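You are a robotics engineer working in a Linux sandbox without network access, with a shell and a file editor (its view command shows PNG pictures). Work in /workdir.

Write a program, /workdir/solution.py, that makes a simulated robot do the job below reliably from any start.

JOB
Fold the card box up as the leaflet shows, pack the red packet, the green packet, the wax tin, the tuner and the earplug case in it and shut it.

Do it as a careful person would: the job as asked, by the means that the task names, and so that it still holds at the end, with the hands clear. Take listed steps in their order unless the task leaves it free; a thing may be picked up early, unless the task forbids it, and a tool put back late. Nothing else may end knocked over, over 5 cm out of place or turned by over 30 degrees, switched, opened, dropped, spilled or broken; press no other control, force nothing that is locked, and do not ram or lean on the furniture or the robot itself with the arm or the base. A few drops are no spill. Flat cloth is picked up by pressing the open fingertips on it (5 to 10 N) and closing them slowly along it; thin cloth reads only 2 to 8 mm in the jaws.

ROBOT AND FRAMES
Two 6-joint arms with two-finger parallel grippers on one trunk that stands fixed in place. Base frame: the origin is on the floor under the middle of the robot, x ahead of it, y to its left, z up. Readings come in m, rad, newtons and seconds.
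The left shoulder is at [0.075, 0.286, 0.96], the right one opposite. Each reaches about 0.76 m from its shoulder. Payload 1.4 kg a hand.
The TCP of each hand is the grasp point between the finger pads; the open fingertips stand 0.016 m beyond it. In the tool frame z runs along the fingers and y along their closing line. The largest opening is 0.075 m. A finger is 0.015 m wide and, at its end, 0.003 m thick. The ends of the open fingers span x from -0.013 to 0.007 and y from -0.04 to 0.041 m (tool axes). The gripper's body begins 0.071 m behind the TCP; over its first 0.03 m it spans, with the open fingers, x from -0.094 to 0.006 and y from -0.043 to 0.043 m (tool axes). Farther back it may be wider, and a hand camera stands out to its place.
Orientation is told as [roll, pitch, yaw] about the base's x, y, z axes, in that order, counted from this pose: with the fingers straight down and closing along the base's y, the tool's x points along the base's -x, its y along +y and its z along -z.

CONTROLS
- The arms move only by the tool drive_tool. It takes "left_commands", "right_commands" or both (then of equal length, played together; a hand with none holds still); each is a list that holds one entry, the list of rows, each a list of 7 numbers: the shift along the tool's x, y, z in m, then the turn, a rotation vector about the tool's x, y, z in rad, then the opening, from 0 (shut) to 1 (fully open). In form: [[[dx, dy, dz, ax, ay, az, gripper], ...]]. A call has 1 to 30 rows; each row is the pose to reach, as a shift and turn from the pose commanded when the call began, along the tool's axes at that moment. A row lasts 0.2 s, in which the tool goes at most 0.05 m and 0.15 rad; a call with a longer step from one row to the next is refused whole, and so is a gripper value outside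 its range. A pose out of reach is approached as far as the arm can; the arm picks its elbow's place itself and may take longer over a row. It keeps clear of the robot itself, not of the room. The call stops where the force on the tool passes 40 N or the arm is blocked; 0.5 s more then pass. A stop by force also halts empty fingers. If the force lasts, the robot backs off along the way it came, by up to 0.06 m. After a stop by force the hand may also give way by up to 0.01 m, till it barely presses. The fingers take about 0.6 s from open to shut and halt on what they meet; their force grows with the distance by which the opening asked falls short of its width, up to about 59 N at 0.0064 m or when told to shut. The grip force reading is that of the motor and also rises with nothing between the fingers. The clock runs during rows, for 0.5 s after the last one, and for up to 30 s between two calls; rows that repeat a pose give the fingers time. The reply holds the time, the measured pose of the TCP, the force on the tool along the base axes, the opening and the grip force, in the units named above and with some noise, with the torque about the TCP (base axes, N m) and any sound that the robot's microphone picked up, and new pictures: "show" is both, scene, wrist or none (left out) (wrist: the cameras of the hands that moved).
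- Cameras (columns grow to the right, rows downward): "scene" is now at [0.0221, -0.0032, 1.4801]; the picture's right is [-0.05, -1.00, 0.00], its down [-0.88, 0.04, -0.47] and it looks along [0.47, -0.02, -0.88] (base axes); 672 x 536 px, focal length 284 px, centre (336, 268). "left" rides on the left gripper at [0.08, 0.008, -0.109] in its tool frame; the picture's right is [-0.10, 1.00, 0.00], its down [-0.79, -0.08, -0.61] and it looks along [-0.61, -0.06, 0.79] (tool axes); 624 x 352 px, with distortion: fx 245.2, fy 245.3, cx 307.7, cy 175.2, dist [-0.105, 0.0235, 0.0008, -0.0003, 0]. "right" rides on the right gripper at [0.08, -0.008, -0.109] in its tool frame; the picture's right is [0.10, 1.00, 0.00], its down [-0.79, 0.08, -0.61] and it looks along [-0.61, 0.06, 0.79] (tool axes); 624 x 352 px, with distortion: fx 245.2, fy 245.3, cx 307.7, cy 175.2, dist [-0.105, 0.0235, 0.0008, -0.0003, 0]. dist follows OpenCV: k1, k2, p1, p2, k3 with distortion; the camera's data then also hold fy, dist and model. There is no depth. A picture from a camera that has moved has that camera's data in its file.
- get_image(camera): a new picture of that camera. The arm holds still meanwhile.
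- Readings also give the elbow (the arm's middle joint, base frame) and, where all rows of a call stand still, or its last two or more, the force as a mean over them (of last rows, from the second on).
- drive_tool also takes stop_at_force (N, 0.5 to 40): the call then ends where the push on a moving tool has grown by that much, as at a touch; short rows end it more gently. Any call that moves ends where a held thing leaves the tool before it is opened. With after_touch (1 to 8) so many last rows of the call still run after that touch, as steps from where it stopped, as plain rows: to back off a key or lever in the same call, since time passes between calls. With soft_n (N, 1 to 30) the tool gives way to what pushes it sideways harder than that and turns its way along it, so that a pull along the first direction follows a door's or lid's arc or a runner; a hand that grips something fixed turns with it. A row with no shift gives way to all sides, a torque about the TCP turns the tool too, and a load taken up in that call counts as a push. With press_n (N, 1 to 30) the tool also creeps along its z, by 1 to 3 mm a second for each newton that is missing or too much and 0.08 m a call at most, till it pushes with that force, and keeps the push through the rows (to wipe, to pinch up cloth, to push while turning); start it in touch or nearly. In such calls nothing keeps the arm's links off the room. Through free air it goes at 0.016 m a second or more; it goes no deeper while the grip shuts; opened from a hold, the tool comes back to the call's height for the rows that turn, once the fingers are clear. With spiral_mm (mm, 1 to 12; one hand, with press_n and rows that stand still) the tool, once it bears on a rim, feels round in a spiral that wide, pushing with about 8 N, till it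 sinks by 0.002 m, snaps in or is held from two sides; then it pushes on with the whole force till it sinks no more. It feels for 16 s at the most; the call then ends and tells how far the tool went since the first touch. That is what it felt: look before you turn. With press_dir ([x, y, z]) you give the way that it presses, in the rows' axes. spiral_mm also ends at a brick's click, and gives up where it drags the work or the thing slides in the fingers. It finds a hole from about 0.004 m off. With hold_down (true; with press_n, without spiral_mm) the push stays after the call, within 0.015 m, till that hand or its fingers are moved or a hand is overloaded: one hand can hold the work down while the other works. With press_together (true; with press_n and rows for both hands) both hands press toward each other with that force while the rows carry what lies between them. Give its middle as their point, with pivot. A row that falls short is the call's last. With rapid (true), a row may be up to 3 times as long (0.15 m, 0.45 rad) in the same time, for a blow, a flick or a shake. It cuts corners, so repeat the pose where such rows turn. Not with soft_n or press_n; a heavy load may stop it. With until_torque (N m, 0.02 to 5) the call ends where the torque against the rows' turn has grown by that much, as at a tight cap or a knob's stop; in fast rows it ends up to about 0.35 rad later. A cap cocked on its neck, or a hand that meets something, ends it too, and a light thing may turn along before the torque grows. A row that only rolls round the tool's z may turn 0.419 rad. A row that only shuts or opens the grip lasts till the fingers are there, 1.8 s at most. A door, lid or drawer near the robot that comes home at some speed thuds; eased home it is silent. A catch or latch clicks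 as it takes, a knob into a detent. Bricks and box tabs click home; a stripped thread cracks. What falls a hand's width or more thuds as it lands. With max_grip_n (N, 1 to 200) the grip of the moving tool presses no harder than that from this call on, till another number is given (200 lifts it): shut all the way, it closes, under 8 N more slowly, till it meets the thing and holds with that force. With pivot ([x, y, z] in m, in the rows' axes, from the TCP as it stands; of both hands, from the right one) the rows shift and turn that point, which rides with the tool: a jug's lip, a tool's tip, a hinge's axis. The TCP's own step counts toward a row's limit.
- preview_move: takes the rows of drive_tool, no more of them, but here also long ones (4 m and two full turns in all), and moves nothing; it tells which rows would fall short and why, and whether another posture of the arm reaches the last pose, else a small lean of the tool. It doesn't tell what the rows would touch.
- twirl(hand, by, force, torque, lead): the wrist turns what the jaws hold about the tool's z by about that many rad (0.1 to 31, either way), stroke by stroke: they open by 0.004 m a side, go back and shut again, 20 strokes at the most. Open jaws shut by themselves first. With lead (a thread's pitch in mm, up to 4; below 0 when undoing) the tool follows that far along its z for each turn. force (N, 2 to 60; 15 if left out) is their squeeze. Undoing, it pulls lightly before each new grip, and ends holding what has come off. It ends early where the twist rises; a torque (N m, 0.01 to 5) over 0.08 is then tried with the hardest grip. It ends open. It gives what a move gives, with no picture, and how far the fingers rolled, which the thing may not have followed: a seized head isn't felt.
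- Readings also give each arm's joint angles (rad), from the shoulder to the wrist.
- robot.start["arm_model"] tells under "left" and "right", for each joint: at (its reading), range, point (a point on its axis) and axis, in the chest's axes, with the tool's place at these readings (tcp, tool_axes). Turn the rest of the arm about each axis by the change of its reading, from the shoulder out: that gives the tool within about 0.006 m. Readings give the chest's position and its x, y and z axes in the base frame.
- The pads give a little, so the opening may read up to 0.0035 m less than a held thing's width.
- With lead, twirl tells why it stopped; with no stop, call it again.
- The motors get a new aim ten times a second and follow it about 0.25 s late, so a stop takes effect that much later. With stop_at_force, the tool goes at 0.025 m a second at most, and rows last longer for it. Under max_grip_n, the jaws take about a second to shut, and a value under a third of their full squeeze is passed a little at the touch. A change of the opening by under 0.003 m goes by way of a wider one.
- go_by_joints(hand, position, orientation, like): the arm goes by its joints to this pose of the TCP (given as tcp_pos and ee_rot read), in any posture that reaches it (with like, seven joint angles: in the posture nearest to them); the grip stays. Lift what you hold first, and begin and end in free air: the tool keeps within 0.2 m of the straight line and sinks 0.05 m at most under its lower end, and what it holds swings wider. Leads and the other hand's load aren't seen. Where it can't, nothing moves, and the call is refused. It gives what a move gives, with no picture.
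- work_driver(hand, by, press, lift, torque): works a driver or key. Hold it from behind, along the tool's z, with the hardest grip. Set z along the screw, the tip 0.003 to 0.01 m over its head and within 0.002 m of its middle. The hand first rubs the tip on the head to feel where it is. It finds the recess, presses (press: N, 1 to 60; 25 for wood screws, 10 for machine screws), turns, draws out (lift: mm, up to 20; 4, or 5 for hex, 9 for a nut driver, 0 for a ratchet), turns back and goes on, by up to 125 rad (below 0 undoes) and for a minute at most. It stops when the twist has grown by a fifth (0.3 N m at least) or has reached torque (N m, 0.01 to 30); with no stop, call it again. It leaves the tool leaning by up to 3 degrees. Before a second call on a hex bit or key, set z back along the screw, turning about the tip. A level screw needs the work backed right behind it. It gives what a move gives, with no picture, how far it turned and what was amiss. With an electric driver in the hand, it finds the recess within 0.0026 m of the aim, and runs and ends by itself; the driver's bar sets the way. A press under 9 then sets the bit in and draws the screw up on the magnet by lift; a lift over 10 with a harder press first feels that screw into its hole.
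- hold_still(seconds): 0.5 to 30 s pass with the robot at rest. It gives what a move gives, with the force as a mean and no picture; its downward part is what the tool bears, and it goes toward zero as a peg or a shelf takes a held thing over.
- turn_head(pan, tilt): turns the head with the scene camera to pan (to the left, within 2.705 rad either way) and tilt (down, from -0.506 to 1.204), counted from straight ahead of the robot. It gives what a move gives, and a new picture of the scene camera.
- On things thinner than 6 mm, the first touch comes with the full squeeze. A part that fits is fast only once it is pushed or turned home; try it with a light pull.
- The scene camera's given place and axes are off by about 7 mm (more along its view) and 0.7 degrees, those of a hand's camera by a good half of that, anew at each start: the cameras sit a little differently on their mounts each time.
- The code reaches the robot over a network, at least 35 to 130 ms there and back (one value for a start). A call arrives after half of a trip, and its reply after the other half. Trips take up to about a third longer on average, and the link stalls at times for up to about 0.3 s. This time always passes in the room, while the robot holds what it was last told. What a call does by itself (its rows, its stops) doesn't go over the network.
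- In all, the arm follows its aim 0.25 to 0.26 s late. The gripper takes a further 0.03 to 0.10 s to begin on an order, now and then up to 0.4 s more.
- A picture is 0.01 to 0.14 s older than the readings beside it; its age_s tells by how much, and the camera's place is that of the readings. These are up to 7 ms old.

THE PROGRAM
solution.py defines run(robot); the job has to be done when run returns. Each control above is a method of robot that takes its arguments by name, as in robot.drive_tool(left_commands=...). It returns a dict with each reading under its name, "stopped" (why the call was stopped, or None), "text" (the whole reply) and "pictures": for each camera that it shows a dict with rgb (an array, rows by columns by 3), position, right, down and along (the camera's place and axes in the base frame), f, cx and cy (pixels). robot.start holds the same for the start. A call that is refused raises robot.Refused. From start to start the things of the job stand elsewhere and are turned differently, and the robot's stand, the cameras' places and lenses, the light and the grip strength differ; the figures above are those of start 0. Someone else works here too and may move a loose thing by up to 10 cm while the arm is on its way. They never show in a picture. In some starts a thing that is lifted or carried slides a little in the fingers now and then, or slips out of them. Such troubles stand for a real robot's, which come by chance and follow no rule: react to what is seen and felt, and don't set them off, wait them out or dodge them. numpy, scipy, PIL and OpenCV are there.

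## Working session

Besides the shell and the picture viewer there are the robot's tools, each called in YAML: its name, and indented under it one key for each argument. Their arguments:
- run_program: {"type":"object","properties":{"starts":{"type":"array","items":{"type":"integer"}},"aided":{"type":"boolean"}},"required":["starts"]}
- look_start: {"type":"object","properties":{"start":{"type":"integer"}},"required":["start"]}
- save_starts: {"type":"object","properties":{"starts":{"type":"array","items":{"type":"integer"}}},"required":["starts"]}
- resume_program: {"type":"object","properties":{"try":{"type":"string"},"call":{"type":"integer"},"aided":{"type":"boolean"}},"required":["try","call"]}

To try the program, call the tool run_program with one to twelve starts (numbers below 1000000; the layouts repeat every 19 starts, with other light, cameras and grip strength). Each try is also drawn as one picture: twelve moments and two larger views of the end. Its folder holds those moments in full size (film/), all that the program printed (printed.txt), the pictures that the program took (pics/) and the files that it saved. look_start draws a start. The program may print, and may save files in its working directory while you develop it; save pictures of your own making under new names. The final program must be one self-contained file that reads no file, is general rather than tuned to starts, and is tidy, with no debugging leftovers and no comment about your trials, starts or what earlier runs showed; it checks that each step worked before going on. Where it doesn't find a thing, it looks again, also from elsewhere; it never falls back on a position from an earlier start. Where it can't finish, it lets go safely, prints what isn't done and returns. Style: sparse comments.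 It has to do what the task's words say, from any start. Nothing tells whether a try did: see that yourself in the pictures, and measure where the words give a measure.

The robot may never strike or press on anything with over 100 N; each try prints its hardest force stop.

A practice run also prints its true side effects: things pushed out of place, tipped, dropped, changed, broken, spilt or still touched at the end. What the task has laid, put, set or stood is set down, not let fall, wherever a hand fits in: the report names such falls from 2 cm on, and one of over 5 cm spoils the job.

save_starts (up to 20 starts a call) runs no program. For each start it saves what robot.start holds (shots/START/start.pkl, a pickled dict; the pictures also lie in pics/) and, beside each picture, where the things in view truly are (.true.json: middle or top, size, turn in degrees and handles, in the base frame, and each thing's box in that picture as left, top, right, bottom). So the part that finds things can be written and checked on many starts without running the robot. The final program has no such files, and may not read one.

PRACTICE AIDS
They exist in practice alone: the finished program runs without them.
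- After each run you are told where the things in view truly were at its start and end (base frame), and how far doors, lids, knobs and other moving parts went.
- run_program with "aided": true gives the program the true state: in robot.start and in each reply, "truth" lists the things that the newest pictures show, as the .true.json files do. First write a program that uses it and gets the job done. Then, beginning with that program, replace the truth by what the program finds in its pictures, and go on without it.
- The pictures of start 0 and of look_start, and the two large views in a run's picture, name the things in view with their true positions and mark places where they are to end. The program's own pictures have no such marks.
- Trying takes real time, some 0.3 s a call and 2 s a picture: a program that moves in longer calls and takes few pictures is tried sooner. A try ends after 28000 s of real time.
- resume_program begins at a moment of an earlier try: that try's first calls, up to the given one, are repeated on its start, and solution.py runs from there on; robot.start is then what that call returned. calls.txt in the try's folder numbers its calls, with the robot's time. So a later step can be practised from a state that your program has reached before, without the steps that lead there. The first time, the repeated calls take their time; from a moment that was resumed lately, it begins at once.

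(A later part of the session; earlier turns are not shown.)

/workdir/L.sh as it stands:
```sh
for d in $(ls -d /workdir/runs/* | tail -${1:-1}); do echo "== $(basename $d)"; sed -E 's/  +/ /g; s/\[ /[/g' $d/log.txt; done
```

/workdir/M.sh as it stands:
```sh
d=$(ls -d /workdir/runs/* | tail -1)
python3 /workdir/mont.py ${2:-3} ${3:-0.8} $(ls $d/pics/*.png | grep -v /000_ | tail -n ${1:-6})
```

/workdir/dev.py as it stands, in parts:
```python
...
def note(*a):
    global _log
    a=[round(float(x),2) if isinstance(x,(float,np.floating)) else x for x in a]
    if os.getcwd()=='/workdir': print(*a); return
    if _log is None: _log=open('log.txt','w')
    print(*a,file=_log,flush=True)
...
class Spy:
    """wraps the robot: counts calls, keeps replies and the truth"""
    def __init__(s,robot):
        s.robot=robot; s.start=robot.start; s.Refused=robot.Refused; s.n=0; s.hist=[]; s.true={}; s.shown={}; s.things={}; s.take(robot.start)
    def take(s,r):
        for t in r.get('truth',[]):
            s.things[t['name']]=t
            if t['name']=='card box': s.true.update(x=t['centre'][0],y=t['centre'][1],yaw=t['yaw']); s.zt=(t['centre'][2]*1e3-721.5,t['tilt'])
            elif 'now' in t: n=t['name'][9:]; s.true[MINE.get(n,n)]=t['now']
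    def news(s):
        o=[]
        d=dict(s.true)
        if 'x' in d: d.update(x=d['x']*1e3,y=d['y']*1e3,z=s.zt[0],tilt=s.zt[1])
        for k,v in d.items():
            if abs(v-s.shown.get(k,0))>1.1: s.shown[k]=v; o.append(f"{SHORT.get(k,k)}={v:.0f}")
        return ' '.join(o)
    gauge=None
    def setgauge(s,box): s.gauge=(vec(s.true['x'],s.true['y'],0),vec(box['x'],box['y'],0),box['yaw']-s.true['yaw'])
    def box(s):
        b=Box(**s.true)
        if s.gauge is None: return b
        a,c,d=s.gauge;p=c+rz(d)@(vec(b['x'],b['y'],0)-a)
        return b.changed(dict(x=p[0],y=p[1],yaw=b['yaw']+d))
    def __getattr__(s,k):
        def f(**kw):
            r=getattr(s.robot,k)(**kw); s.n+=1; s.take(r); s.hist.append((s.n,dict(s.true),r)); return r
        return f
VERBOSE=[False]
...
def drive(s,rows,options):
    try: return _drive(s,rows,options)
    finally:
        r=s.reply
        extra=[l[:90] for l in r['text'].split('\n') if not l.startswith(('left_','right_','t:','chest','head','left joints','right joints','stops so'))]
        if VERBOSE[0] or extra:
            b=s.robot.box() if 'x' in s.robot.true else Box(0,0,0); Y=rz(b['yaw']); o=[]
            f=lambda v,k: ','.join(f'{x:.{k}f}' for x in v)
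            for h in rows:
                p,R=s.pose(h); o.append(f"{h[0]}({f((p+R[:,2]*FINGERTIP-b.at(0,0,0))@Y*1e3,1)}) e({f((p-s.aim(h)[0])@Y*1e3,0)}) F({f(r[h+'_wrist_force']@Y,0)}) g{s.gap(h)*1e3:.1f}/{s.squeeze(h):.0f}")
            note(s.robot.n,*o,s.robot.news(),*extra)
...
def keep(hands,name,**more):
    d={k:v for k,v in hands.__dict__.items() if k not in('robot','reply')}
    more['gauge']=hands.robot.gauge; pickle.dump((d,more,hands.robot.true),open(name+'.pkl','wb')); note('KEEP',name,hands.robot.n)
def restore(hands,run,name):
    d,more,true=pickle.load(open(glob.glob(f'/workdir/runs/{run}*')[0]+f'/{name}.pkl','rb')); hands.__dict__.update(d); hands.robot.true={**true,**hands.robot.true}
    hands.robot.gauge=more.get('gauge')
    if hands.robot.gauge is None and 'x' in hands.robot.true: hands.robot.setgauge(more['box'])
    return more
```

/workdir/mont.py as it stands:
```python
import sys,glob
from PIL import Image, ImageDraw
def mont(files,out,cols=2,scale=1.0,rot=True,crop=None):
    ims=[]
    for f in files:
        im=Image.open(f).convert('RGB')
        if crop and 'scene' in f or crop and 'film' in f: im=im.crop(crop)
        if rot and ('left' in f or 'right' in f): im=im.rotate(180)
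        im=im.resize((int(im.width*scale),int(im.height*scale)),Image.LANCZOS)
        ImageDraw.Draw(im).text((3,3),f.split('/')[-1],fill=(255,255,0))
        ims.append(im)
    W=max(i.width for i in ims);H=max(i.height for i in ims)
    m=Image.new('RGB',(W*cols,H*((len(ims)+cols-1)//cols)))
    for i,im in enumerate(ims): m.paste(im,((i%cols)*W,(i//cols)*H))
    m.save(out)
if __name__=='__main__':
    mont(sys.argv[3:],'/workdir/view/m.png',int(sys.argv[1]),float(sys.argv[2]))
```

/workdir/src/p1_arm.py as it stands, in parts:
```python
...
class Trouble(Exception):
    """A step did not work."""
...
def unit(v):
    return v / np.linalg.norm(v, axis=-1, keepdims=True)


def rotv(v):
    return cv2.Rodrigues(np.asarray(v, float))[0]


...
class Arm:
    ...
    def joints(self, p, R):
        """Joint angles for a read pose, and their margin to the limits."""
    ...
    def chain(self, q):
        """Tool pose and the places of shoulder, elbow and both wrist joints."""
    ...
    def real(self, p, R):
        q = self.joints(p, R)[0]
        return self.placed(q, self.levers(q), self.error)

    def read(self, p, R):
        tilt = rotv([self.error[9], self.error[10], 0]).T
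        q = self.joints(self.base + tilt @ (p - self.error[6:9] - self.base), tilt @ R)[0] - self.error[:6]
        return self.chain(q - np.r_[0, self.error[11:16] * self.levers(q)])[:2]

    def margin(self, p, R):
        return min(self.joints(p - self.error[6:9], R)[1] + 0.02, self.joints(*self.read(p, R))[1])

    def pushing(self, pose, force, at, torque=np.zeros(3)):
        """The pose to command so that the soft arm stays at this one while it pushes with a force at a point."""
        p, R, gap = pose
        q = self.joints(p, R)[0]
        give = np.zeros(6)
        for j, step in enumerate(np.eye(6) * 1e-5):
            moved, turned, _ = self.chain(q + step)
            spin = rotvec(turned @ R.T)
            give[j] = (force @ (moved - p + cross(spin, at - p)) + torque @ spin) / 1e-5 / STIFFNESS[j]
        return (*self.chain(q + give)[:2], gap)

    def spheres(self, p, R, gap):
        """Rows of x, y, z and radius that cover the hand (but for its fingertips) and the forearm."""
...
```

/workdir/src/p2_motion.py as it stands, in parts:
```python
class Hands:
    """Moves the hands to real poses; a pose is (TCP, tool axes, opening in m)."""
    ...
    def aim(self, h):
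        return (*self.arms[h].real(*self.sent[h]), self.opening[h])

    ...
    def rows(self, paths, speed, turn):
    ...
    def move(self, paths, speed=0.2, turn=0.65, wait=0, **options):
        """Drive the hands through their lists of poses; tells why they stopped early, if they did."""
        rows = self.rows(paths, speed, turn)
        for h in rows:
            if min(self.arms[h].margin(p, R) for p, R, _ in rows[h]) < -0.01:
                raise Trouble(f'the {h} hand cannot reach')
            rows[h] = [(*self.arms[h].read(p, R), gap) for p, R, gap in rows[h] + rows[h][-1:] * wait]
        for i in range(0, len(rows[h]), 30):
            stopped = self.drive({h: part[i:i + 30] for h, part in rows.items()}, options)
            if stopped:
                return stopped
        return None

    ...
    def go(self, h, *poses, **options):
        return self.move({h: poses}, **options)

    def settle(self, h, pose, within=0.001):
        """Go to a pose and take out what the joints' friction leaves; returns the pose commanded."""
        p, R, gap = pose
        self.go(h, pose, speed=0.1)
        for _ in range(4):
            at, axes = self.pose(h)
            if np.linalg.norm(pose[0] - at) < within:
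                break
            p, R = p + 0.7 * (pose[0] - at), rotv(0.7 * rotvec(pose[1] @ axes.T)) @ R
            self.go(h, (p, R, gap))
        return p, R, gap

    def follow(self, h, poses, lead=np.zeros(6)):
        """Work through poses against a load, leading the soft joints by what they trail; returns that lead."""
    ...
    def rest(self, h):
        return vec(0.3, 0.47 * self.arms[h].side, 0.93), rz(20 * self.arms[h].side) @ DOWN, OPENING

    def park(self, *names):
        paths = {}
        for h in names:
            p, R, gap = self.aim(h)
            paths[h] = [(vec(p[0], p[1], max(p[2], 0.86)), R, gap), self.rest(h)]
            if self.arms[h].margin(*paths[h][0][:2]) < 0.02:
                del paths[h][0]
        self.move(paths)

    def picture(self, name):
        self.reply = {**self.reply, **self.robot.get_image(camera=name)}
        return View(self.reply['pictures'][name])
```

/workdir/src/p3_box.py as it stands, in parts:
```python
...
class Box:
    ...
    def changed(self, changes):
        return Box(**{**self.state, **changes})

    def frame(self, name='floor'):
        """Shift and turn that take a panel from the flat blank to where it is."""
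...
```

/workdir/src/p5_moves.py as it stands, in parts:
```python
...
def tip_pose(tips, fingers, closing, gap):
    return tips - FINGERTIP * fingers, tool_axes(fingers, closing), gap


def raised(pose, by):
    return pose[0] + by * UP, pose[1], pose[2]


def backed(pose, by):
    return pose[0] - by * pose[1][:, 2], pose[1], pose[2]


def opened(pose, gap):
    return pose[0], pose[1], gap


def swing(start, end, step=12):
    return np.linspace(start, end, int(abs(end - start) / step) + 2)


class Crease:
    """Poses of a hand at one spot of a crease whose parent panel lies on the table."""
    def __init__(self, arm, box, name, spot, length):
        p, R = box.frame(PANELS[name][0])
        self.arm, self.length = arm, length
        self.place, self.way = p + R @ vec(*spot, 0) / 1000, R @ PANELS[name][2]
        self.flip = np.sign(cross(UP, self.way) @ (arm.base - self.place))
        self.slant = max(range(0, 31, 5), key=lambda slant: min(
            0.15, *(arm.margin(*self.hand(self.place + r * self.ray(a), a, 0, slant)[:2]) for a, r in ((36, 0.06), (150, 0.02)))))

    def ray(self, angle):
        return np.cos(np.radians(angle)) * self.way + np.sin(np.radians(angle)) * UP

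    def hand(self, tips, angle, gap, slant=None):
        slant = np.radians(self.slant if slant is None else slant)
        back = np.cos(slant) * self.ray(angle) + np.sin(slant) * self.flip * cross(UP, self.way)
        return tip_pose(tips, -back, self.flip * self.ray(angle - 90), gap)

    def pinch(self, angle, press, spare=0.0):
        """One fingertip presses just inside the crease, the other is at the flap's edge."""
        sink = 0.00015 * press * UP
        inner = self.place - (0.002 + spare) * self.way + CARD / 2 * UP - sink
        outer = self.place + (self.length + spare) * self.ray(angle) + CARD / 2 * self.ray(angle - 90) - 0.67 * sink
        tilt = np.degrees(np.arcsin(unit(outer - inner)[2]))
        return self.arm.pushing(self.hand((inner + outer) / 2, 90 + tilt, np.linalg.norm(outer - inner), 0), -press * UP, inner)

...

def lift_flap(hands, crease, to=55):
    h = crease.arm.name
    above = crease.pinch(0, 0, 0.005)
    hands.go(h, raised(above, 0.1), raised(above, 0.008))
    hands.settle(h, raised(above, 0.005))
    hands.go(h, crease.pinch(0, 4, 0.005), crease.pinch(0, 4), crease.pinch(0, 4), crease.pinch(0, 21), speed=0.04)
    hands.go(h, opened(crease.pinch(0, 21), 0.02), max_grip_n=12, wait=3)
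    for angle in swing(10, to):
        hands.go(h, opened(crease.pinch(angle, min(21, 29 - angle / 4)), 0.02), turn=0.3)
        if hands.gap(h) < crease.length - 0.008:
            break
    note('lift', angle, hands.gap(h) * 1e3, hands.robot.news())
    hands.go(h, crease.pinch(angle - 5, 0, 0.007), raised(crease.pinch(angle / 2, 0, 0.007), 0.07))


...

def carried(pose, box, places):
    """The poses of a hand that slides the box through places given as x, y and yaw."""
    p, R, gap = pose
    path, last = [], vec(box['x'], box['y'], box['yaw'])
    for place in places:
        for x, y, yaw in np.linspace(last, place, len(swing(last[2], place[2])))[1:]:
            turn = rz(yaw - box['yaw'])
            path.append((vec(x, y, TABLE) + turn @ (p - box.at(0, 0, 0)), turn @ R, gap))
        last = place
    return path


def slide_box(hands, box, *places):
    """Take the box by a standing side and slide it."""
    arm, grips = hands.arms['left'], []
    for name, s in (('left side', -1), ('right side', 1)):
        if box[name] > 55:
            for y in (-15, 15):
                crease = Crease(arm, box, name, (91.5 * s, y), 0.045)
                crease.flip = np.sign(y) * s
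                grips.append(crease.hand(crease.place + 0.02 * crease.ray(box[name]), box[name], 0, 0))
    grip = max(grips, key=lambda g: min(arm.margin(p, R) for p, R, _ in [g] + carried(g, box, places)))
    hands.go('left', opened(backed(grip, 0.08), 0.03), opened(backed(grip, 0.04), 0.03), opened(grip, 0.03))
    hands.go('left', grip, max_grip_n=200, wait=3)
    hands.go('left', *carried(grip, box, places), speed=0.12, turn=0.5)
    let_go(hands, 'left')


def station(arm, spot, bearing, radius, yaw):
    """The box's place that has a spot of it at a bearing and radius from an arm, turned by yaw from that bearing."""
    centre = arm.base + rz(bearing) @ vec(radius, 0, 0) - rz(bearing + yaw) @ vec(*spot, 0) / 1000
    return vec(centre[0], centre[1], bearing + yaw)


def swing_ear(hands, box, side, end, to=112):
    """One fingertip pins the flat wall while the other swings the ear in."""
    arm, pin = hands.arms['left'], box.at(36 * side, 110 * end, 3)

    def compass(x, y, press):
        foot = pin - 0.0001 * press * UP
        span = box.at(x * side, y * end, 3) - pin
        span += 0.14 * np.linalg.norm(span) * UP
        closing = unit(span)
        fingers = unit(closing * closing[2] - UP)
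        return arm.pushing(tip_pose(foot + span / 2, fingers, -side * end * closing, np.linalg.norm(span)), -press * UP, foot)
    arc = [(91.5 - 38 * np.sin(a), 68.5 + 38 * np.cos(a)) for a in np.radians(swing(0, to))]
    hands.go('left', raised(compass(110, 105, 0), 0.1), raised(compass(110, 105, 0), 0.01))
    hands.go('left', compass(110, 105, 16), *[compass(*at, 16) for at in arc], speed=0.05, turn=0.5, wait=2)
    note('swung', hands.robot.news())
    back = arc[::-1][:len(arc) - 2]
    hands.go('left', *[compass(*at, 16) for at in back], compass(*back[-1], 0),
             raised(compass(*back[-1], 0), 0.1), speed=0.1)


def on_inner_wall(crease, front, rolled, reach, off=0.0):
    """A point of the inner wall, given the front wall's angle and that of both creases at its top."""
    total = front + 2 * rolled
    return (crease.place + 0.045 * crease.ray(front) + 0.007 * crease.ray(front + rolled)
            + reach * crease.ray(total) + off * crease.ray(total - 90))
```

```bash
cd /workdir && python3 - <<'EOF'
s=open('src/p2_motion.py').read()
s=s.replace('''    def settle(self''','''    def travel(self, h, pose, over=0.08):
        """Go to a pose through free air, turning as the joints allow and keeping the TCP over a height."""
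        arm, ends = self.arms[h], []
        for p, R, gap in (self.aim(h), pose):
            rise = max(0, TABLE + over - p[2])
            while rise > 0 and arm.margin(p + rise * UP, R) < 0.02:
                rise -= 0.01
            ends.append((p + max(0, rise) * UP, R, gap))
        a, b = (arm.joints(*arm.read(p, R))[0] for p, R, _ in ends)
        path = []
        for t in np.linspace(0, 1, int(np.abs(b - a).max() / 0.25) + 2)[1:-1]:
            p, R = arm.real(*arm.chain(a + (b - a) * t)[:2])
            dip = max(0, min(end[0][2] for end in ends) - p[2])
            path.append((p + dip * UP if arm.margin(p + dip * UP, R) > 0 else p, R, pose[2]))
        self.go(h, ends[0], *path, ends[1], pose)

    def settle(self''')
a=s.index('    def park(');b=s.index('    def picture(')
s=s[:a]+'''    def park(self, h):
        self.travel(h, self.rest(h), 0.14)

'''+s[b:]
open('src/p2_motion.py','w').write(s)
s=open('src/p5_moves.py').read()
s=s[:s.index('def lift_flap')]+s[s.index('def carried('):s.index('def slide_box')]+s[s.index('def station('):s.index('def swing_ear')]+s[s.index('def on_inner_wall'):]
s+='''

def sprung(angle):
    """Where a crease comes to rest after it was bent this far."""
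    return max(0, 0.58 * angle - 8)
'''
open('src/p5_moves.py','w').write(s)
EOF
cat > src/p6_job.py <<'EOF'


class Job:
    def __init__(self, robot):
        self.robot, self.hands = robot, Hands(robot)
        self.box = None

    @property
    def left(self):
        return self.hands.arms['left']

    @property
    def right(self):
        return self.hands.arms['right']

    def expect(self, changes):
        self.box = self.box.changed(changes)

    def crease(self, name, spot, length):
        return Crease(self.left, self.box, name, spot, length)

    def lift_flap(self, crease, to=55):
        hands, above = self.hands, crease.pinch(0, 0, 0.005)
        hands.travel('left', raised(above, 0.008), 0.1)
        hands.settle('left', raised(above, 0.005))
        hands.go('left', crease.pinch(0, 4, 0.005), crease.pinch(0, 4), crease.pinch(0, 4), crease.pinch(0, 21), speed=0.04)
        hands.go('left', opened(crease.pinch(0, 21), 0.02), max_grip_n=12, wait=3)
        for angle in swing(10, to):
            hands.go('left', opened(crease.pinch(angle, min(21, 29 - angle / 4)), 0.02), turn=0.3)
            if hands.gap('left') < crease.length - 0.01:
                break
        note('lift', angle, hands.gap('left') * 1e3, hands.robot.news())
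        hands.go('left', crease.pinch(angle - 5, 0, 0.007), raised(crease.pinch(angle / 2, 0, 0.007), 0.07))

    def take_flap(self, crease, rest):
        """Get the pads on both faces of a raised flap; returns its angle and the fingertips' radius."""
        hands, angle = self.hands, max(rest, 36)
        edge = crease.place + crease.length * crease.ray(rest)
        overlap = min(crease.length - 0.014, 0.028, (edge[2] - TABLE - 0.008) / np.sin(np.radians(angle)))
        mouth = edge + crease.ray(angle + 90) * (0.008 if rest < 36 else 0)
        hands.travel('left', crease.hand(mouth + 0.02 * crease.ray(angle) + 0.03 * UP, max(angle, 50), 0.026))
        hands.go('left', crease.hand(mouth + 0.015 * crease.ray(angle), angle, 0.026),
                 crease.hand(mouth - overlap * crease.ray(angle), angle, 0.026), speed=0.08)
        hands.go('left', crease.grip(angle, crease.length - overlap), speed=0.02, max_grip_n=200, wait=3)
        note('took', crease.slant, overlap * 1e3, hands.gap('left') * 1e3, hands.robot.news())
        return angle, crease.length - overlap

    def let_go(self, h, gap=0.025):
        pose = opened(self.hands.aim(h), gap)
        self.hands.go(h, pose, pose, pose, backed(pose, 0.04))

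    def fold_flap(self, name, spot, length, to, strokes):
        """Raise a flap and bend it so far over that it springs back to about upright."""
        for _ in range(6):
            crease = self.crease(name, spot, length)
            if length * np.sin(np.radians(self.box[name])) < 0.0085:
                self.lift_flap(crease)
                self.look({name: 20})
                continue
            start, radius = self.take_flap(crease, self.box[name])
            deep = length - radius > 0.018
            angles = [*swing(start, to)] + [*swing(to, 85), *swing(85, to)] * (strokes - 1) if deep else swing(start, 85)
            self.hands.go('left', *[crease.grip(a, radius) for a in angles], wait=2)
            note('bent', self.robot.news())
            self.hands.go('left', *[crease.grip(a, radius) for a in swing(angles[-1], sprung(angles[-1]) + 2)])
            self.let_go('left')
            self.look({name: sprung(angles[-1])})
            if deep:
                return
        raise Trouble(f'the {name} does not stand up')

    def slide_box(self, *places):
        """Take the box by a standing side and slide it."""
        box, grips = self.box, []
        for name, s in (('left side', -1), ('right side', 1)):
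            for flip in (1, -1) if box[name] > 55 else ():
                crease = self.crease(name, (91.5 * s, 15 * s * flip), 0.045)
                crease.flip = flip
                grips.append(crease.hand(crease.place + 0.02 * crease.ray(box[name]), box[name], 0, 0))
        grip = max(grips, key=lambda g: min(self.left.margin(p, R) for p, R, _ in [g] + carried(g, box, places)))
        self.hands.travel('left', opened(backed(grip, 0.04), 0.03), 0.1)
        self.hands.go('left', opened(grip, 0.03), grip, max_grip_n=200, wait=3)
        self.hands.go('left', *carried(grip, box, places), speed=0.12, turn=0.5)
        self.let_go('left')
        self.look(dict(zip(('x', 'y', 'yaw'), places[-1])))

    def swing_ear(self, side, end, to=118):
        """One fingertip pins the flat wall while the other swings the ear in."""
        box, hands = self.box, self.hands
        pin = box.at(36 * side, 110 * end, 3)

        def compass(x, y, press):
            foot = pin - 0.0001 * press * UP
            span = box.at(x * side, y * end, 3) - pin
            span += 0.14 * np.linalg.norm(span) * UP
            closing = unit(span)
            pose = tip_pose(foot + span / 2, unit(closing * closing[2] - UP), -side * end * closing, np.linalg.norm(span))
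            return self.left.pushing(pose, -press * UP, foot)
        arc = [(91.5 - 38 * np.sin(a), 68.5 + 38 * np.cos(a)) for a in np.radians(swing(0, to))]
        hands.travel('left', raised(compass(110, 105, 0), 0.01), 0.1)
        hands.go('left', compass(110, 105, 16), *[compass(*at, 16) for at in arc], speed=0.05, turn=0.5, wait=2)
        note('swung', hands.robot.news())
        hands.go('left', *[compass(*at, 16) for at in arc[:2:-1]], compass(*arc[3], 0), raised(compass(*arc[3], 0), 0.07), speed=0.1)
        self.look({f"{'right' if side > 0 else 'left'} {'back' if end > 0 else 'front'} ear": sprung(to)})

    def curl_front(self):
        """Raise the front wall and the inner wall and curl them inward."""
        for _ in range(6):
            box = self.box
            front, rolled = box['front'], (box['top'] + box['inner']) / 2
            crease = self.crease('front', (-22, -71.5), 0.045)
            if on_inner_wall(crease, front, rolled, 0.0425)[2] < TABLE + 0.01:
                self.lift_flap(self.crease('top', (-22, -117.5), 0.0485), 50)
                self.look({'top': 7, 'inner': 7})
                continue
            inner = self.crease('front', (-22, -71.5), 0.0425)
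            inner.place = on_inner_wall(crease, front, rolled, 0)
            start, radius = self.take_flap(inner, front + 2 * rolled)
            to = 50 if radius < 0.025 else 33
            for angles in (swing(start / 3, to, 4), swing(to, sprung(to) + 3, 4)):
                self.hands.go('left', *[crease.hand(on_inner_wall(crease, a, a, radius), 3 * a, 0) for a in angles])
                note('curl', self.robot.news())
            self.let_go('left')
            self.look(dict.fromkeys(('front', 'top', 'inner'), sprung(to)))
            if to == 50:
                return
        raise Trouble('the front wall does not come up')
EOF
cat >> dev.py <<'EOF'
MODE=['true']
_look=getattr(Job,'look',None)
def look(s,changes={},**k):
    if MODE[0]=='eye': return _look(s,changes,**k)
    s.expect(changes)
    if MODE[0]=='true': s.box=s.robot.box(); note('  >',s.robot.news())
Job.look=look
def begin(robot,run,name):
    J=Job(robot); more=restore(J.hands,run,name); J.__dict__.update({k:v for k,v in more.items() if k!='gauge'})
    if MODE[0]!='eye': J.box=robot.box()
    if MODE[0]=='dry': robot.robot.at={h:(*J.hands.sent[h],J.hands.opening[h]) for h in J.hands.sent}; J.hands.reply=robot.robot.reply()
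    return J
def save(J,name): keep(J.hands,name,**{k:v for k,v in J.__dict__.items() if k not in('robot','hands')})
class Fake:
    class Refused(Exception): pass
    def __init__(s): s.at={h:(vec(.3,y,.9),DOWN,.075) for h,y in(('left',.4),('right',-.4))}; s.start=s.reply(); s.rows=0; s.arms={h:Arm(h) for h in s.at}
    def reply(s):
        r={'text':'','stopped':None}
        for h,(p,R,g) in s.at.items(): r.update({h+'_tcp_pos':p,h+'_ee_rot':Rotation.from_matrix(R@DOWN).as_euler('xyz'),h+'_finger_gap':g if abs(g-.02)>1e-6 else .05,h+'_gripper_force':0,h+'_wrist_force':np.zeros(3)})
        return r
    def drive_tool(s,**k):
        for h,(p,R,g) in list(s.at.items()):
            for r in k.get(h+'_commands',[[]])[0]: s.at[h]=(p+R@r[:3],R@rotv(r[3:6]),r[6]*.075); s.rows+=1
        a,b=(s.arms[h].spheres(*s.at[h]) for h in s.at); d=(np.linalg.norm(a[:,None,:3]-b[None,:,:3],axis=2)-a[:,None,3]-b[None,:,3]).min()
        if d<.03: print('NEAR',round(d,3))
        return s.reply()
    def hold_still(s,**k): return s.reply()
EOF
cat > dry.py <<'EOF'
import dev,traceback
dev.MODE[0]='dry'; dev.Hands.picture=lambda s,n:None; dev.keep=lambda *a,**k:None
import exp
dev.note=exp.note=lambda *a:None
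r=dev.Fake()
try: exp.main(dev.Spy(r)); print('dry ok',r.rows*.2,'s')
except Exception as e: print('DRY ERR',[f'{f.name}:{f.lineno}' for f in traceback.extract_tb(e.__traceback__)][1:],repr(e))
EOF
cat > exp.py <<'EOF'
from dev import *
def main(robot):
    J=begin(robot,'037_start6','sides');H=J.hands
    J.slide_box(vec(.35,.19,10))
    J.swing_ear(1,-1);J.swing_ear(-1,-1)
    J.slide_box(station(J.left,(-22,-116.5),0,.28,0));save(J,'ears')
    J.curl_front()
    J.slide_box(vec(.35,.17,10))
    H.park('left');H.picture('scene');save(J,'curled')
EOF
python3 dry.py
```

```text
DRY ERR ['main:4', 'slide_box:81', 'travel:92', 'go:76', 'move:51', 'drive:54', 'news:27'] TypeError("'function' object is not subscriptable")
```

```bash
cd /workdir && sed -i 's/    gauge=None/    gauge=None; zt=(0,0)/; s/            if k.*XXX//' dev.py && sed -i "s/if not l.startswith((/if l and not l.startswith((/" dev.py && python3 dry.py
```

```text
DRY ERR ['main:7', 'curl_front:113', 'lift_flap:26', 'go:76', 'move:48'] Trouble('the left hand cannot reach')
```

```bash
cd /workdir && python3 - <<'EOF'
s=open('src/p2_motion.py').read()
s=s.replace("""                raise Trouble(f'the {h} hand cannot reach')""","""                note('unreachable', *[(i, len(rows[h]), p * 1e3, np.degrees(self.arms[h].joints(p, R)[0])) for i, (p, R, _) in enumerate(rows[h]) if self.arms[h].margin(p, R) < -0.01][:1])
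                raise Trouble(f'the {h} hand cannot reach')""")
open('src/p2_motion.py','w').write(s)
EOF
sed -i "s/^dev.note=exp.note=.*/dev.note=exp.note=lambda *a:a[0]=='unreachable' and print(*a)/" dry.py; python3 dry.py; sed -n 26p src/p6_job.py
```

```text
unreachable (57, 133, array([ 195.1,  501.8, 1118.5]), array([-35.6, -10.4,  86.1,  87.9, 130.8,  44.7]))
DRY ERR ['main:7', 'curl_front:113', 'lift_flap:26', 'go:77', 'move:49'] Trouble('the left hand cannot reach')
        hands.go('left', crease.pinch(0, 4, 0.005), crease.pinch(0, 4), crease.pinch(0, 4), crease.pinch(0, 21), speed=0.04)
```

```bash
cd /workdir && python3 - <<'EOF'
s=open('src/p1_arm.py').read()
s=s.replace('''        p, R, gap = pose
        q = self.joints(p, R)[0]
        give = np.zeros(6)''','''        q = self.joints(*pose[:2])[0]
        (p, R, _), give = self.chain(q), np.zeros(6)''').replace("self.chain(q + give)[:2], gap)","self.chain(q + give)[:2], pose[2])")
open('src/p1_arm.py','w').write(s)
s=open('src/p5_moves.py').read()
s=s.replace("        p, R = box.frame(PANELS[name][0])\n","        p, R = box.frame()\n")
open('src/p5_moves.py','w').write(s)
EOF
python3 dry.py
```

```text
dry ok 79.60000000000001 s
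```

resume_program:
  try: "037_start6"
  call: 92
  aided: true

```text
start 6: the program ran to its end; ended at 312 s after 44 calls; force stops 0; side effects: none; picture: runs/040_start6/film.png
truly, at the start (base frame, m): card box middle [0.347, 0.179, 0.721], turned -74.0 degrees; red packet middle [0.553, -0.138, 0.734], turned -120.0 degrees; card box inside top [0.349, 0.179, 0.723], turned -74.0 degrees; green packet middle [0.509, -0.216, 0.734], turned -120.0 degrees; wax tin middle [0.494, -0.102, 0.734], turned -120.0 degrees; tuner middle [0.449, -0.18, 0.734], turned -120.0 degrees; earplug case middle [0.412, -0.108, 0.734], turned -120.0 degrees; card box right side middle [0.379, 0.069, 0.721], turned to 0.0 degrees (shut 90.0, open 0.0); card box back wall middle [0.438, 0.205, 0.721], turned to -0.0 degrees (shut 90.0, open 0.0); card box right back ear middle [0.469, 0.095, 0.721], turned to 0.0 degrees (shut 90.0, open 0.0); card box front wall middle [0.257, 0.152, 0.721], turned to -0.0 degrees (shut 90.0, open 0.0); card box right front ear middle [0.286, 0.042, 0.721], turned to -0.0 degrees (shut 90.0, open 0.0); card box wall top middle [0.232, 0.145, 0.721], turned to -0.0 degrees (shut 90.0, open 0.0); card box left side middle [0.316, 0.288, 0.721], turned to 0.0 degrees (shut 90.0, open 0.0); card box inner wall middle [0.207, 0.138, 0.721], turned to 0.0 degrees (shut 90.0, open 0.0); card box lid middle [0.523, 0.229, 0.721], turned to 0.0 degrees (shut 90.0, open 0.0)
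truly, at the end (base frame, m): card box middle [0.353, 0.156, 0.722], turned 11.0 degrees; red packet middle [0.553, -0.138, 0.734], turned -120.0 degrees; card box inside top [0.353, 0.157, 0.723], turned 11.0 degrees; green packet middle [0.509, -0.216, 0.734], turned -120.0 degrees; wax tin middle [0.494, -0.102, 0.734], turned -120.0 degrees; tuner middle [0.449, -0.18, 0.734], turned -120.0 degrees; earplug case middle [0.412, -0.108, 0.734], turned -120.0 degrees; card box lid flap middle [0.303, 0.419, 0.721], turned to 0.0 degrees (shut 90.0, open 0.0); card box lid middle [0.319, 0.336, 0.721], turned to 0.1 degrees (shut 90.0, open 0.0); card box left lid wing middle [0.216, 0.319, 0.722], turned to 0.8 degrees (shut 90.0, open 0.0); card box right lid wing middle [0.421, 0.358, 0.722], turned to 1.0 degrees (shut 90.0, open 0.0); card box back wall middle [0.335, 0.248, 0.722], turned to -0.1 degrees (shut 90.0, open 0.0); card box right back ear middle [0.43, 0.265, 0.744], turned to -1.0 degrees (shut 90.0, open 0.0); card box left back ear middle [0.236, 0.229, 0.742], turned to -0.9 degrees (shut 90.0, open 0.0); card box right side middle [0.447, 0.173, 0.744], turned to 78.8 degrees (shut 90.0, open 0.0); card box left side middle [0.254, 0.137, 0.742], turned to 66.4 degrees (shut 90.0, open 0.0)
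truly, parts that move: card box right side turns from 90 (shut) to 0 (open) degrees: 0 at the start, 0 to 78.8 on the way, 78.8 at the end; card box back wall turns from 90 (shut) to 0 (open) degrees: -0 at the start, -0.2 to 3.7 on the way, -0.1 at the end; card box right back ear turns from 90 (shut) to 0 (open) degrees: 0 at the start, -1 to 0 on the way, -1 at the end; card box front wall turns from 90 (shut) to 0 (open) degrees: -0 at the start, -0.2 to 12 on the way, 0.7 at the end; card box right front ear turns from 90 (shut) to 0 (open) degrees: -0 at the start, -1 to 126.9 on the way, 65.5 at the end; card box wall top turns from 90 (shut) to 0 (open) degrees: -0 at the start, -0 to 105.3 on the way, 53.3 at the end; card box left side turns from 90 (shut) to 0 (open) degrees: 0 at the start, 0 to 76.7 on the way, 66.4 at the end; card box inner wall turns from 90 (shut) to 0 (open) degrees: 0 at the start, 0 to 26.6 on the way, 11.4 at the end
```

```bash
cd /workdir && sh L.sh
```

```text
== 040_start6
 > x=347 y=183 yaw=11 rs=77 ls=77
swung rfe=127
 > x=350 y=186 rfe=66
swung x=348 top=1 ls=67 lfe=141
 > lfe=74
 > x=358 y=395 yaw=1
KEEP ears 15
lift 50.0 45.1 top=28 inner=25
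 > y=397 top=10 inner=6
took 0 9.99 1.9 y=400 top=17 inner=16
curl y=404 back=3 front=12 top=55 inner=27 z=4 tilt=3
curl y=400 back=2 front=2 top=27 inner=12 z=2
 > back=-0 front=1 top=25 z=0 tilt=0
took 0 28.0 2.1 
curl y=409 rs=78 back=4 front=11 rfe=84 top=105 inner=25 lfe=84 z=10 tilt=7
curl y=403 back=2 front=2 rfe=66 top=55 inner=12 lfe=74 z=6 tilt=4
 > back=-0 front=1 top=54 z=0 tilt=0
 > x=353 y=156 yaw=11
KEEP curled 44
```

```bash
cd /workdir
python3 - <<'EOF'
s=open('src/p6_job.py').read()
s=s.replace('to=118','to=96').replace('ear": sprung(to)','ear": 55')
s=s[:s.index('    def curl_front')]+'''    def hold_floor(self, y, press=18):
        """The left fingertips pin the floor, leaning away toward the lid."""
        crease = self.crease('back', (-15, y), 0)
        pose = crease.hand(crease.place + 0.003 * UP, 48, 0, 0)
        self.hands.travel('left', raised(pose, 0.02), 0.1)
        self.hands.go('left', pose, self.left.pushing(pose, -press * UP, crease.place), speed=0.08)
        return pose

    def pull_front(self):
        """The right hand takes the standing inner wall and draws the front wall up."""
        hands, box = self.hands, self.box
        crease = Crease(self.right, box, 'front', (-15, -71.5), 0.045)
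        crease.slant = 10

        def grip(front, top, inner):
            return crease.hand(on_inner_wall(crease, front, top, inner, 0.016), front + top + inner, 0)
        start = vec(box['front'], box['top'], box['inner'])
        hands.travel('right', opened(backed(grip(*start), 0.04), 0.03), 0.1)
        hands.go('right', opened(grip(*start), 0.03), grip(*start), max_grip_n=200, wait=3)
        hands.follow('right', [grip(*a) for a in np.linspace(start, (92, 0, 10), 8)[1:]])
        hands.go('right', *[grip(*a) for a in np.linspace((92, 0, 10), (50, 0, 45), 4)])
        self.let_go('right')
        self.look({'front': 44, 'inner': 50})

    def roll_front(self):
        """One fingertip pushes the inner wall over and down while the other keeps the front wall up."""
        hands = self.hands
        crease = Crease(self.right, self.box, 'front', (-15, -71.5), 0.045)
        crease.slant = 10

        def push(front, top, inner, reach, angle):
            tip = on_inner_wall(crease, front, top, inner, reach, 0.002)
            across = crease.ray(angle - 90)
            gap = min(0.04, (CARD / 2 - (tip - crease.place) @ crease.ray(front - 90)) / (across @ crease.ray(front - 90))
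                      if front + top + inner > 175 else 1)
            return crease.hand(tip + gap / 2 * across, angle, gap)
        keys = np.array([(30, 0, 45, 0.026, 55), (60, 5, 55, 0.026, 55), (85, 10, 70, 0.026, 55), (90, 12, 100, 0.026, 65),
                         (90, 20, 120, 0.028, 80), (90, 90, 90, 0.032, 90)])
        path = [push(*k) for a, b in zip(keys, keys[1:]) for k in np.linspace(a, b, 4)[1:]]
        hands.travel('right', push(*keys[0]), 0.1)
        hands.follow('right', path)
'''
open('src/p6_job.py','w').write(s)
s=open('src/p5_moves.py').read()
a=s.index('def on_inner_wall');b=s.index('def sprung')
s=s[:a]+'''def on_inner_wall(crease, front, top, inner, reach, off=0.0):
    total = front + top + inner
    return (crease.place + 0.045 * crease.ray(front) + 0.007 * crease.ray(front + top)
            + reach * crease.ray(total) + off * crease.ray(total - 90))


'''+s[b:]
open('src/p5_moves.py','w').write(s)
EOF
cat > exp.py <<'EOF'
from dev import *
def main(robot):
    J=begin(robot,'037_start6','sides');H=J.hands
    J.slide_box(vec(.35,.19,10))
    J.swing_ear(1,-1);J.swing_ear(-1,-1)
    J.slide_box(station(J.left,(-22,-116.5),0,.28,0));save(J,'ears')
    J.fold_flap('inner',(-22,-123.5),.0425,130,1)
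    J.slide_box(vec(.35,.17,10));save(J,'curled')
    pose=J.hold_floor(35);VERBOSE[0]=1
    J.pull_front();save(J,'pulled')
    J.roll_front();H.picture('right');H.picture('left');H.picture('scene');save(J,'rolled')
    H.go('right',opened(H.aim('right'),0),wait=3)
    J.let_go('right');H.picture('left')
EOF
python3 dry.py
```

```text
dry ok 93.0 s
```

resume_program:
  try: "037_start6"
  call: 92
  aided: true

```text
start 6: the program ran to its end; ended at 343 s after 70 calls; force stops 0; side effects: kit box is still touched; kit box inner is still touched; picture: runs/041_start6/film.png
truly, at the start (base frame, m): card box middle [0.347, 0.179, 0.721], turned -74.0 degrees; red packet middle [0.553, -0.138, 0.734], turned -120.0 degrees; card box inside top [0.349, 0.179, 0.723], turned -74.0 degrees; green packet middle [0.509, -0.216, 0.734], turned -120.0 degrees; wax tin middle [0.494, -0.102, 0.734], turned -120.0 degrees; tuner middle [0.449, -0.18, 0.734], turned -120.0 degrees; earplug case middle [0.412, -0.108, 0.734], turned -120.0 degrees; card box right side middle [0.379, 0.069, 0.721], turned to 0.0 degrees (shut 90.0, open 0.0); card box back wall middle [0.438, 0.205, 0.721], turned to -0.0 degrees (shut 90.0, open 0.0); card box right back ear middle [0.469, 0.095, 0.721], turned to 0.0 degrees (shut 90.0, open 0.0); card box front wall middle [0.257, 0.152, 0.721], turned to -0.0 degrees (shut 90.0, open 0.0); card box right front ear middle [0.286, 0.042, 0.721], turned to -0.0 degrees (shut 90.0, open 0.0); card box wall top middle [0.232, 0.145, 0.721], turned to -0.0 degrees (shut 90.0, open 0.0); card box left side middle [0.316, 0.288, 0.721], turned to 0.0 degrees (shut 90.0, open 0.0); card box inner wall middle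 [0.207, 0.138, 0.721], turned to 0.0 degrees (shut 90.0, open 0.0); card box lid middle [0.523, 0.229, 0.721], turned to 0.0 degrees (shut 90.0, open 0.0)
truly, at the end (base frame, m): card box middle [0.348, 0.162, 0.721], turned 10.0 degrees; red packet middle [0.553, -0.138, 0.734], turned -120.0 degrees; card box inside top [0.348, 0.163, 0.723], turned 10.0 degrees; green packet middle [0.509, -0.216, 0.734], turned -120.0 degrees; wax tin middle [0.494, -0.102, 0.734], turned -120.0 degrees; earplug case middle [0.412, -0.108, 0.734], turned -120.0 degrees; card box inner wall middle [0.356, 0.119, 0.774], turned to 74.2 degrees (shut 90.0, open 0.0); card box wall top middle [0.36, 0.097, 0.77], turned to 5.5 degrees (shut 90.0, open 0.0); card box front wall middle [0.36, 0.093, 0.744], turned to 96.2 degrees (shut 90.0, open 0.0); card box back wall middle [0.332, 0.254, 0.722], turned to 0.0 degrees (shut 90.0, open 0.0); card box left front ear middle [0.285, 0.095, 0.75], turned to 119.6 degrees (shut 90.0, open 0.0); card box left side middle [0.252, 0.145, 0.743], turned to 73.6 degrees (shut 90.0, open 0.0); card box left back ear middle [0.235, 0.237, 0.743], turned to -0.9 degrees (shut 90.0, open 0.0); card box right side middle [0.445, 0.178, 0.743], turned to 73.4 degrees (shut 90.0, open 0.0); card box right back ear middle [0.429, 0.271, 0.743], turned to -0.9 degrees (shut 90.0, open 0.0); card box lid middle [0.317, 0.342, 0.722], turned to -0.0 degrees (shut 90.0, open 0.0)
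truly, parts that move: card box right side turns from 90 (shut) to 0 (open) degrees: 0 at the start, 0 to 82.3 on the way, 73.4 at the end; card box back wall turns from 90 (shut) to 0 (open) degrees: -0 at the start, -0.4 to 2.6 on the way, 0 at the end; card box right back ear turns from 90 (shut) to 0 (open) degrees: 0 at the start, -1 to 0 on the way, -0.9 at the end; card box front wall turns from 90 (shut) to 0 (open) degrees: -0 at the start, -0.3 to 97.7 on the way, 96.2 at the end; card box right front ear turns from 90 (shut) to 0 (open) degrees: -0 at the start, -1 to 120 on the way, 120 at the end; card box wall top turns from 90 (shut) to 0 (open) degrees: -0 at the start, -1 to 11 on the way, 5.5 at the end; card box left side turns from 90 (shut) to 0 (open) degrees: 0 at the start, 0 to 87.3 on the way, 73.6 at the end; card box inner wall turns from 90 (shut) to 0 (open) degrees: 0 at the start, 0 to 120.2 on the way, 74.2 at the end
```

```bash
cd /workdir && sh L.sh; sh M.sh 4 2 0.9
```

```text
== 041_start6
 > x=349 y=179 yaw=11 rs=78 ls=77
swung rs=82 rfe=104
 > y=182 rs=78 rfe=54
swung yaw=9 top=1 ls=87 lfe=104
 > y=185 ls=77 lfe=52
 > x=357 y=392 yaw=1
KEEP ears 15
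lift 55.0 39.0 top=5 inner=49
 > y=394 top=-0 inner=21
took 0 15.32 2.1 y=396 top=4 inner=31
bent top=11 inner=72
 > top=1 inner=35
took 0 28.0 1.9 y=399
bent y=397 rfe=66 top=9 inner=120 lfe=66
 > x=359 rfe=54 top=0 inner=62 lfe=52
 > x=350 y=159 yaw=10
KEEP curled 42
45 r(-21.9,-149.7,51.7) e(-0,-1,1) F(-0,-1,2) g30.2/0 
46 r(-17.8,-130.4,16.8) e(-3,0,1) F(-1,-2,2) g2.2/50 
47 r(-17.2,-128.8,22.3) e(-2,-1,-6) F(-2,-1,-1) g2.2/51 front=4
48 r(-18.9,-125.5,35.8) e(-2,-4,-10) F(-4,-2,-4) g2.2/51 front=16 inner=57
49 r(-19.8,-118.6,49.0) e(-3,-8,-11) F(-3,-3,-6) g2.2/51 rs=74 back=2 front=25 rfe=55 ls=73 inner=53 lfe=54 z=2 tilt=2
50 r(-19.5,-111.7,57.2) e(-4,-14,-12) F(-6,-6,-5) g2.2/51 rs=69 front=35 rfe=59 ls=67 inner=49 lfe=58
51 r(-18.8,-101.6,65.2) e(-4,-22,-12) F(-10,-9,-2) g2.2/51 rs=65 front=48 rfe=66 ls=63 inner=42 lfe=65
52 r(-17.7,-85.0,70.6) e(-3,-26,-9) F(-6,-9,-2) g2.2/50 front=68 rfe=78 inner=30 lfe=78
53 r(-17.6,-75.3,70.0) e(1,-27,-5) F(-6,-12,-2) g2.2/51 back=0 front=78 rfe=84 top=-1 inner=26 lfe=83 z=-0 tilt=0
54 r(-17.6,-106.8,55.4) e(-2,-2,-2) F(6,6,-1) g2.2/51 front=43 rfe=63 inner=54 lfe=61
55 r(-22.3,-103.6,93.6) e(-0,-2,-3) F(-1,-1,-2) g25.1/0 front=36 lfe=54
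 > 
KEEP pulled 55
56 r(-12.0,-138.7,44.9) e(3,3,4) F(-2,-1,2) g40.4/0 rfe=57
57 r(-14.3,-132.5,47.3) e(1,-3,-2) F(-1,-1,-2) g40.4/0 top=0 inner=58
58 r(-15.5,-119.3,52.9) e(0,-5,-5) F(-0,-1,0) g40.4/0 front=45 rfe=64 ls=62 inner=64 lfe=62
59 r(-15.8,-104.7,58.4) e(-0,-8,-5) F(-3,-4,1) g40.3/0 front=54 rfe=70 top=2 inner=68 lfe=69
60 r(-15.4,-89.0,62.0) e(-0,-7,-2) F(-3,-4,0) g40.4/0 front=64 rfe=76 inner=70 lfe=77
61 r(-15.2,-76.3,57.9) e(-0,-6,0) F(-2,-4,2) g40.3/0 rs=68 front=72 rfe=82 ls=67 inner=76 lfe=82
62 r(-15.7,-64.9,55.1) e(-0,-5,5) F(-1,-5,2) g40.4/0 front=82 rfe=96 inner=74 lfe=96
63 r(-14.6,-58.8,54.6) e(0,-3,11) F(-2,-5,5) g33.0/3 rs=69 front=90 rfe=105 ls=68 inner=73 lfe=106
64 r(-14.5,-54.5,52.0) e(1,2,19) F(-4,-6,6) g32.4/2 rs=71 front=96 rfe=114 ls=70 inner=71 lfe=115
65 r(-14.2,-53.4,50.7) e(2,7,29) F(-3,-6,10) g32.2/7 rfe=116 lfe=117
66 r(-13.9,-53.2,50.8) e(3,13,42) F(-4,-8,14) g30.1/5 ls=72
67 r(-14.2,-52.5,50.1) e(4,21,56) F(-6,-9,20) g29.4/12 rs=73 front=98 rfe=118 top=5 lfe=119
68 r(-13.9,-52.2,50.1) e(6,31,72) F(-6,-8,24) g27.7/18 ls=73
69 r(-14.7,-53.5,45.3) e(8,40,89) F(-6,-7,31) g27.4/22 rfe=120 top=6 lfe=121
70 r(-10.2,-56.7,57.1) e(0,0,0) F(3,0,5) g17.8/2 x=348 y=162 front=96 inner=74 stopped in row 2 (right hand): the arm was blocked; the commanded pose is now the measured
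ERR ['main:11', 'roll_front:146', 'follow:113'] Trouble('the card resists too hard')
```

```bash
cd /workdir; cat > exp.py <<'EOF'
from dev import *
def main(robot):
    J=begin(robot,'037_start6','sides');H=J.hands;h='left'
    for name,s in (('left side',-1),('right side',1)):
        J.slide_box(*([vec(.35,.2,-50)] if s<0 else []),station(J.left,(91.5*s,0),-15,.29,-90))
        C=J.crease(name,(91.5*s,0),.045)
        if s<0:
            a,r=J.take_flap(C,J.box[name]);VERBOSE[0]=1
            H.go(h,*[C.grip(x,r) for x in swing(a,140)])
            for x in (146,152,158,164): H.go(h,C.grip(x,r))
            VERBOSE[0]=0
            H.go(h,*[C.grip(x,r) for x in swing(164,85)]);J.let_go(h);J.look()
        else:
            def P(gap,N,lift=0,t=25):
                I=C.place-.05*C.way+(.0015+lift)*UP
                return J.left.pushing(C.hand(I+gap/2*C.ray(t),90+t,gap,0),-N*UP,I)
            def Q(a,N=14):
                d=C.place+.03*C.ray(a)+.0015*C.ray(a-90)-(C.place-.05*C.way+.0015*UP)
                return P(np.linalg.norm(d),N,0,np.degrees(np.arcsin(unit(d)[2])))
            H.travel(h,P(.075,0,.05,5),.1);H.go(h,P(.075,0,.005,5),P(.075,5,0,20),Q(80),speed=.08);VERBOSE[0]=1
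            H.go(h,*[Q(x) for x in swing(80,140)],speed=.04)
            for x in (150,160,170,180,190): H.go(h,Q(x-5),Q(x),speed=.04)
            VERBOSE[0]=0
            H.go(h,*[Q(x) for x in swing(180,85)],P(.075,5,0,20),P(.075,0,.005,5),P(.075,0,.07,5),speed=.08);J.look()
    save(J,'sides')
EOF
python3 dry.py
```

```text
unreachable (0, 1, array([331.9, 194.3, 730.6]), array([ 44.8,  81. ,  70.9,  88.2, 146.5,  64.3]))
DRY ERR ['main:10', 'go:77', 'move:49'] Trouble('the left hand cannot reach')
```

resume_program:
  try: "037_start6"
  call: 92
  aided: true

```text
start 6: the program ran to its end; ended at 218 s after 11 calls; force stops 0; side effects: kit box left side is still touched; kit box right back ear is still touched; picture: runs/042_start6/film.png
truly, at the start (base frame, m): card box middle [0.347, 0.179, 0.721], turned -74.0 degrees; red packet middle [0.553, -0.138, 0.734], turned -120.0 degrees; card box inside top [0.349, 0.179, 0.723], turned -74.0 degrees; green packet middle [0.509, -0.216, 0.734], turned -120.0 degrees; wax tin middle [0.494, -0.102, 0.734], turned -120.0 degrees; tuner middle [0.449, -0.18, 0.734], turned -120.0 degrees; earplug case middle [0.412, -0.108, 0.734], turned -120.0 degrees; card box right side middle [0.379, 0.069, 0.721], turned to 0.0 degrees (shut 90.0, open 0.0); card box back wall middle [0.438, 0.205, 0.721], turned to -0.0 degrees (shut 90.0, open 0.0); card box right back ear middle [0.469, 0.095, 0.721], turned to 0.0 degrees (shut 90.0, open 0.0); card box front wall middle [0.257, 0.152, 0.721], turned to -0.0 degrees (shut 90.0, open 0.0); card box right front ear middle [0.286, 0.042, 0.721], turned to -0.0 degrees (shut 90.0, open 0.0); card box wall top middle [0.232, 0.145, 0.721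], turned to -0.0 degrees (shut 90.0, open 0.0); card box left side middle [0.316, 0.288, 0.721], turned to 0.0 degrees (shut 90.0, open 0.0); card box inner wall middle [0.207, 0.138, 0.721], turned to 0.0 degrees (shut 90.0, open 0.0); card box lid middle [0.523, 0.229, 0.721], turned to 0.0 degrees (shut 90.0, open 0.0)
truly, at the end (base frame, m): card box middle [0.332, 0.127, 0.734], turned -104.0 degrees; red packet middle [0.552, -0.14, 0.734], turned -118.0 degrees; card box inside top [0.334, 0.126, 0.735], turned -104.0 degrees; green packet middle [0.509, -0.218, 0.734], turned -118.0 degrees; wax tin middle [0.491, -0.105, 0.734], turned -118.0 degrees; tuner middle [0.448, -0.184, 0.734], turned -118.0 degrees; earplug case middle [0.41, -0.112, 0.734], turned -119.0 degrees; card box left side middle [0.349, 0.195, 0.754], turned to 147.8 degrees (shut 90.0, open 0.0); card box left back ear middle [0.439, 0.178, 0.76], turned to -22.3 degrees (shut 90.0, open 0.0); card box left front ear middle [0.258, 0.222, 0.766], turned to -22.1 degrees (shut 90.0, open 0.0); card box front wall middle [0.24, 0.148, 0.736], turned to 0.2 degrees (shut 90.0, open 0.0); card box back wall middle [0.424, 0.105, 0.732], turned to 2.7 degrees (shut 90.0, open 0.0); card box wall top middle [0.215, 0.154, 0.737], turned to -0.0 degrees (shut 90.0, open 0.0); card box inner wall middle [0.191, 0.16, 0.738], turned to -0.0 degrees (shut 90.0, open 0.0); card box right side middle [0.306, 0.017, 0.728], turned to 17.4 degrees (shut 90.0, open 0.0); card box left lid wing middle [0.537, 0.183, 0.747], turned to 0.8 degrees (shut 90.0, open 0.0)
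truly, parts that move: card box right side turns from 90 (shut) to 0 (open) degrees: 0 at the start, 0 to 77.4 on the way, 17.4 at the end; card box back wall turns from 90 (shut) to 0 (open) degrees: -0 at the start, -0.8 to 2.9 on the way, 2.7 at the end; card box right back ear turns from 90 (shut) to 0 (open) degrees: 0 at the start, -1 to 0 on the way, -1 at the end; card box front wall turns from 90 (shut) to 0 (open) degrees: -0 at the start, -0 to 0.6 on the way, 0.2 at the end; card box right front ear turns from 90 (shut) to 0 (open) degrees: -0 at the start, -1 to -0 on the way, -1 at the end; card box wall top turns from 90 (shut) to 0 (open) degrees: -0 at the start, -0 to -0 on the way, -0 at the end; card box left side turns from 90 (shut) to 0 (open) degrees: 0 at the start, 0 to 147.8 on the way, 147.8 at the end; card box inner wall turns from 90 (shut) to 0 (open) degrees: 0 at the start, 0 to 0 on the way, -0 at the end
```

```bash
cd /workdir && sh L.sh
```

```text
== 042_start6
 > x=328 y=128 yaw=-103 rs=76 ls=77
took 0 28.0 2.0 y=130
8 l(-78.1,-1.1,16.1) e(0,-0,4) F(-4,-4,5) g2.0/51 y=128 ls=138 lbe=-3 lfe=-3 z=2
9 l(-76.5,-1.6,19.1) e(0,0,8) F(-4,-4,5) g2.2/51 x=330 ls=142 lbe=-8 lfe=-8 z=4 tilt=2
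10 l(-75.2,-0.7,32.0) e(1,6,23) F(-3,-4,10) g2.2/51 x=333 rs=59 back=3 ls=144 lbe=-14 lfe=-14 z=12 tilt=7 the left forearm leant on something, up to 9 N
11 l(-74.0,-0.9,31.4) e(2,5,23) F(-3,-5,11) g3.0/52 rs=18 ls=148 lbe=-22 lfe=-22 the left forearm leant on something, up to 7 N
unreachable (0, 1, array([339.6, 202.3, 730.6]), array([42.9, 81.1, 70.3, 87.9, 147.3, 63.5]))
ERR ['main:10', 'go:77', 'move:49'] Trouble('the left hand cannot reach')
```

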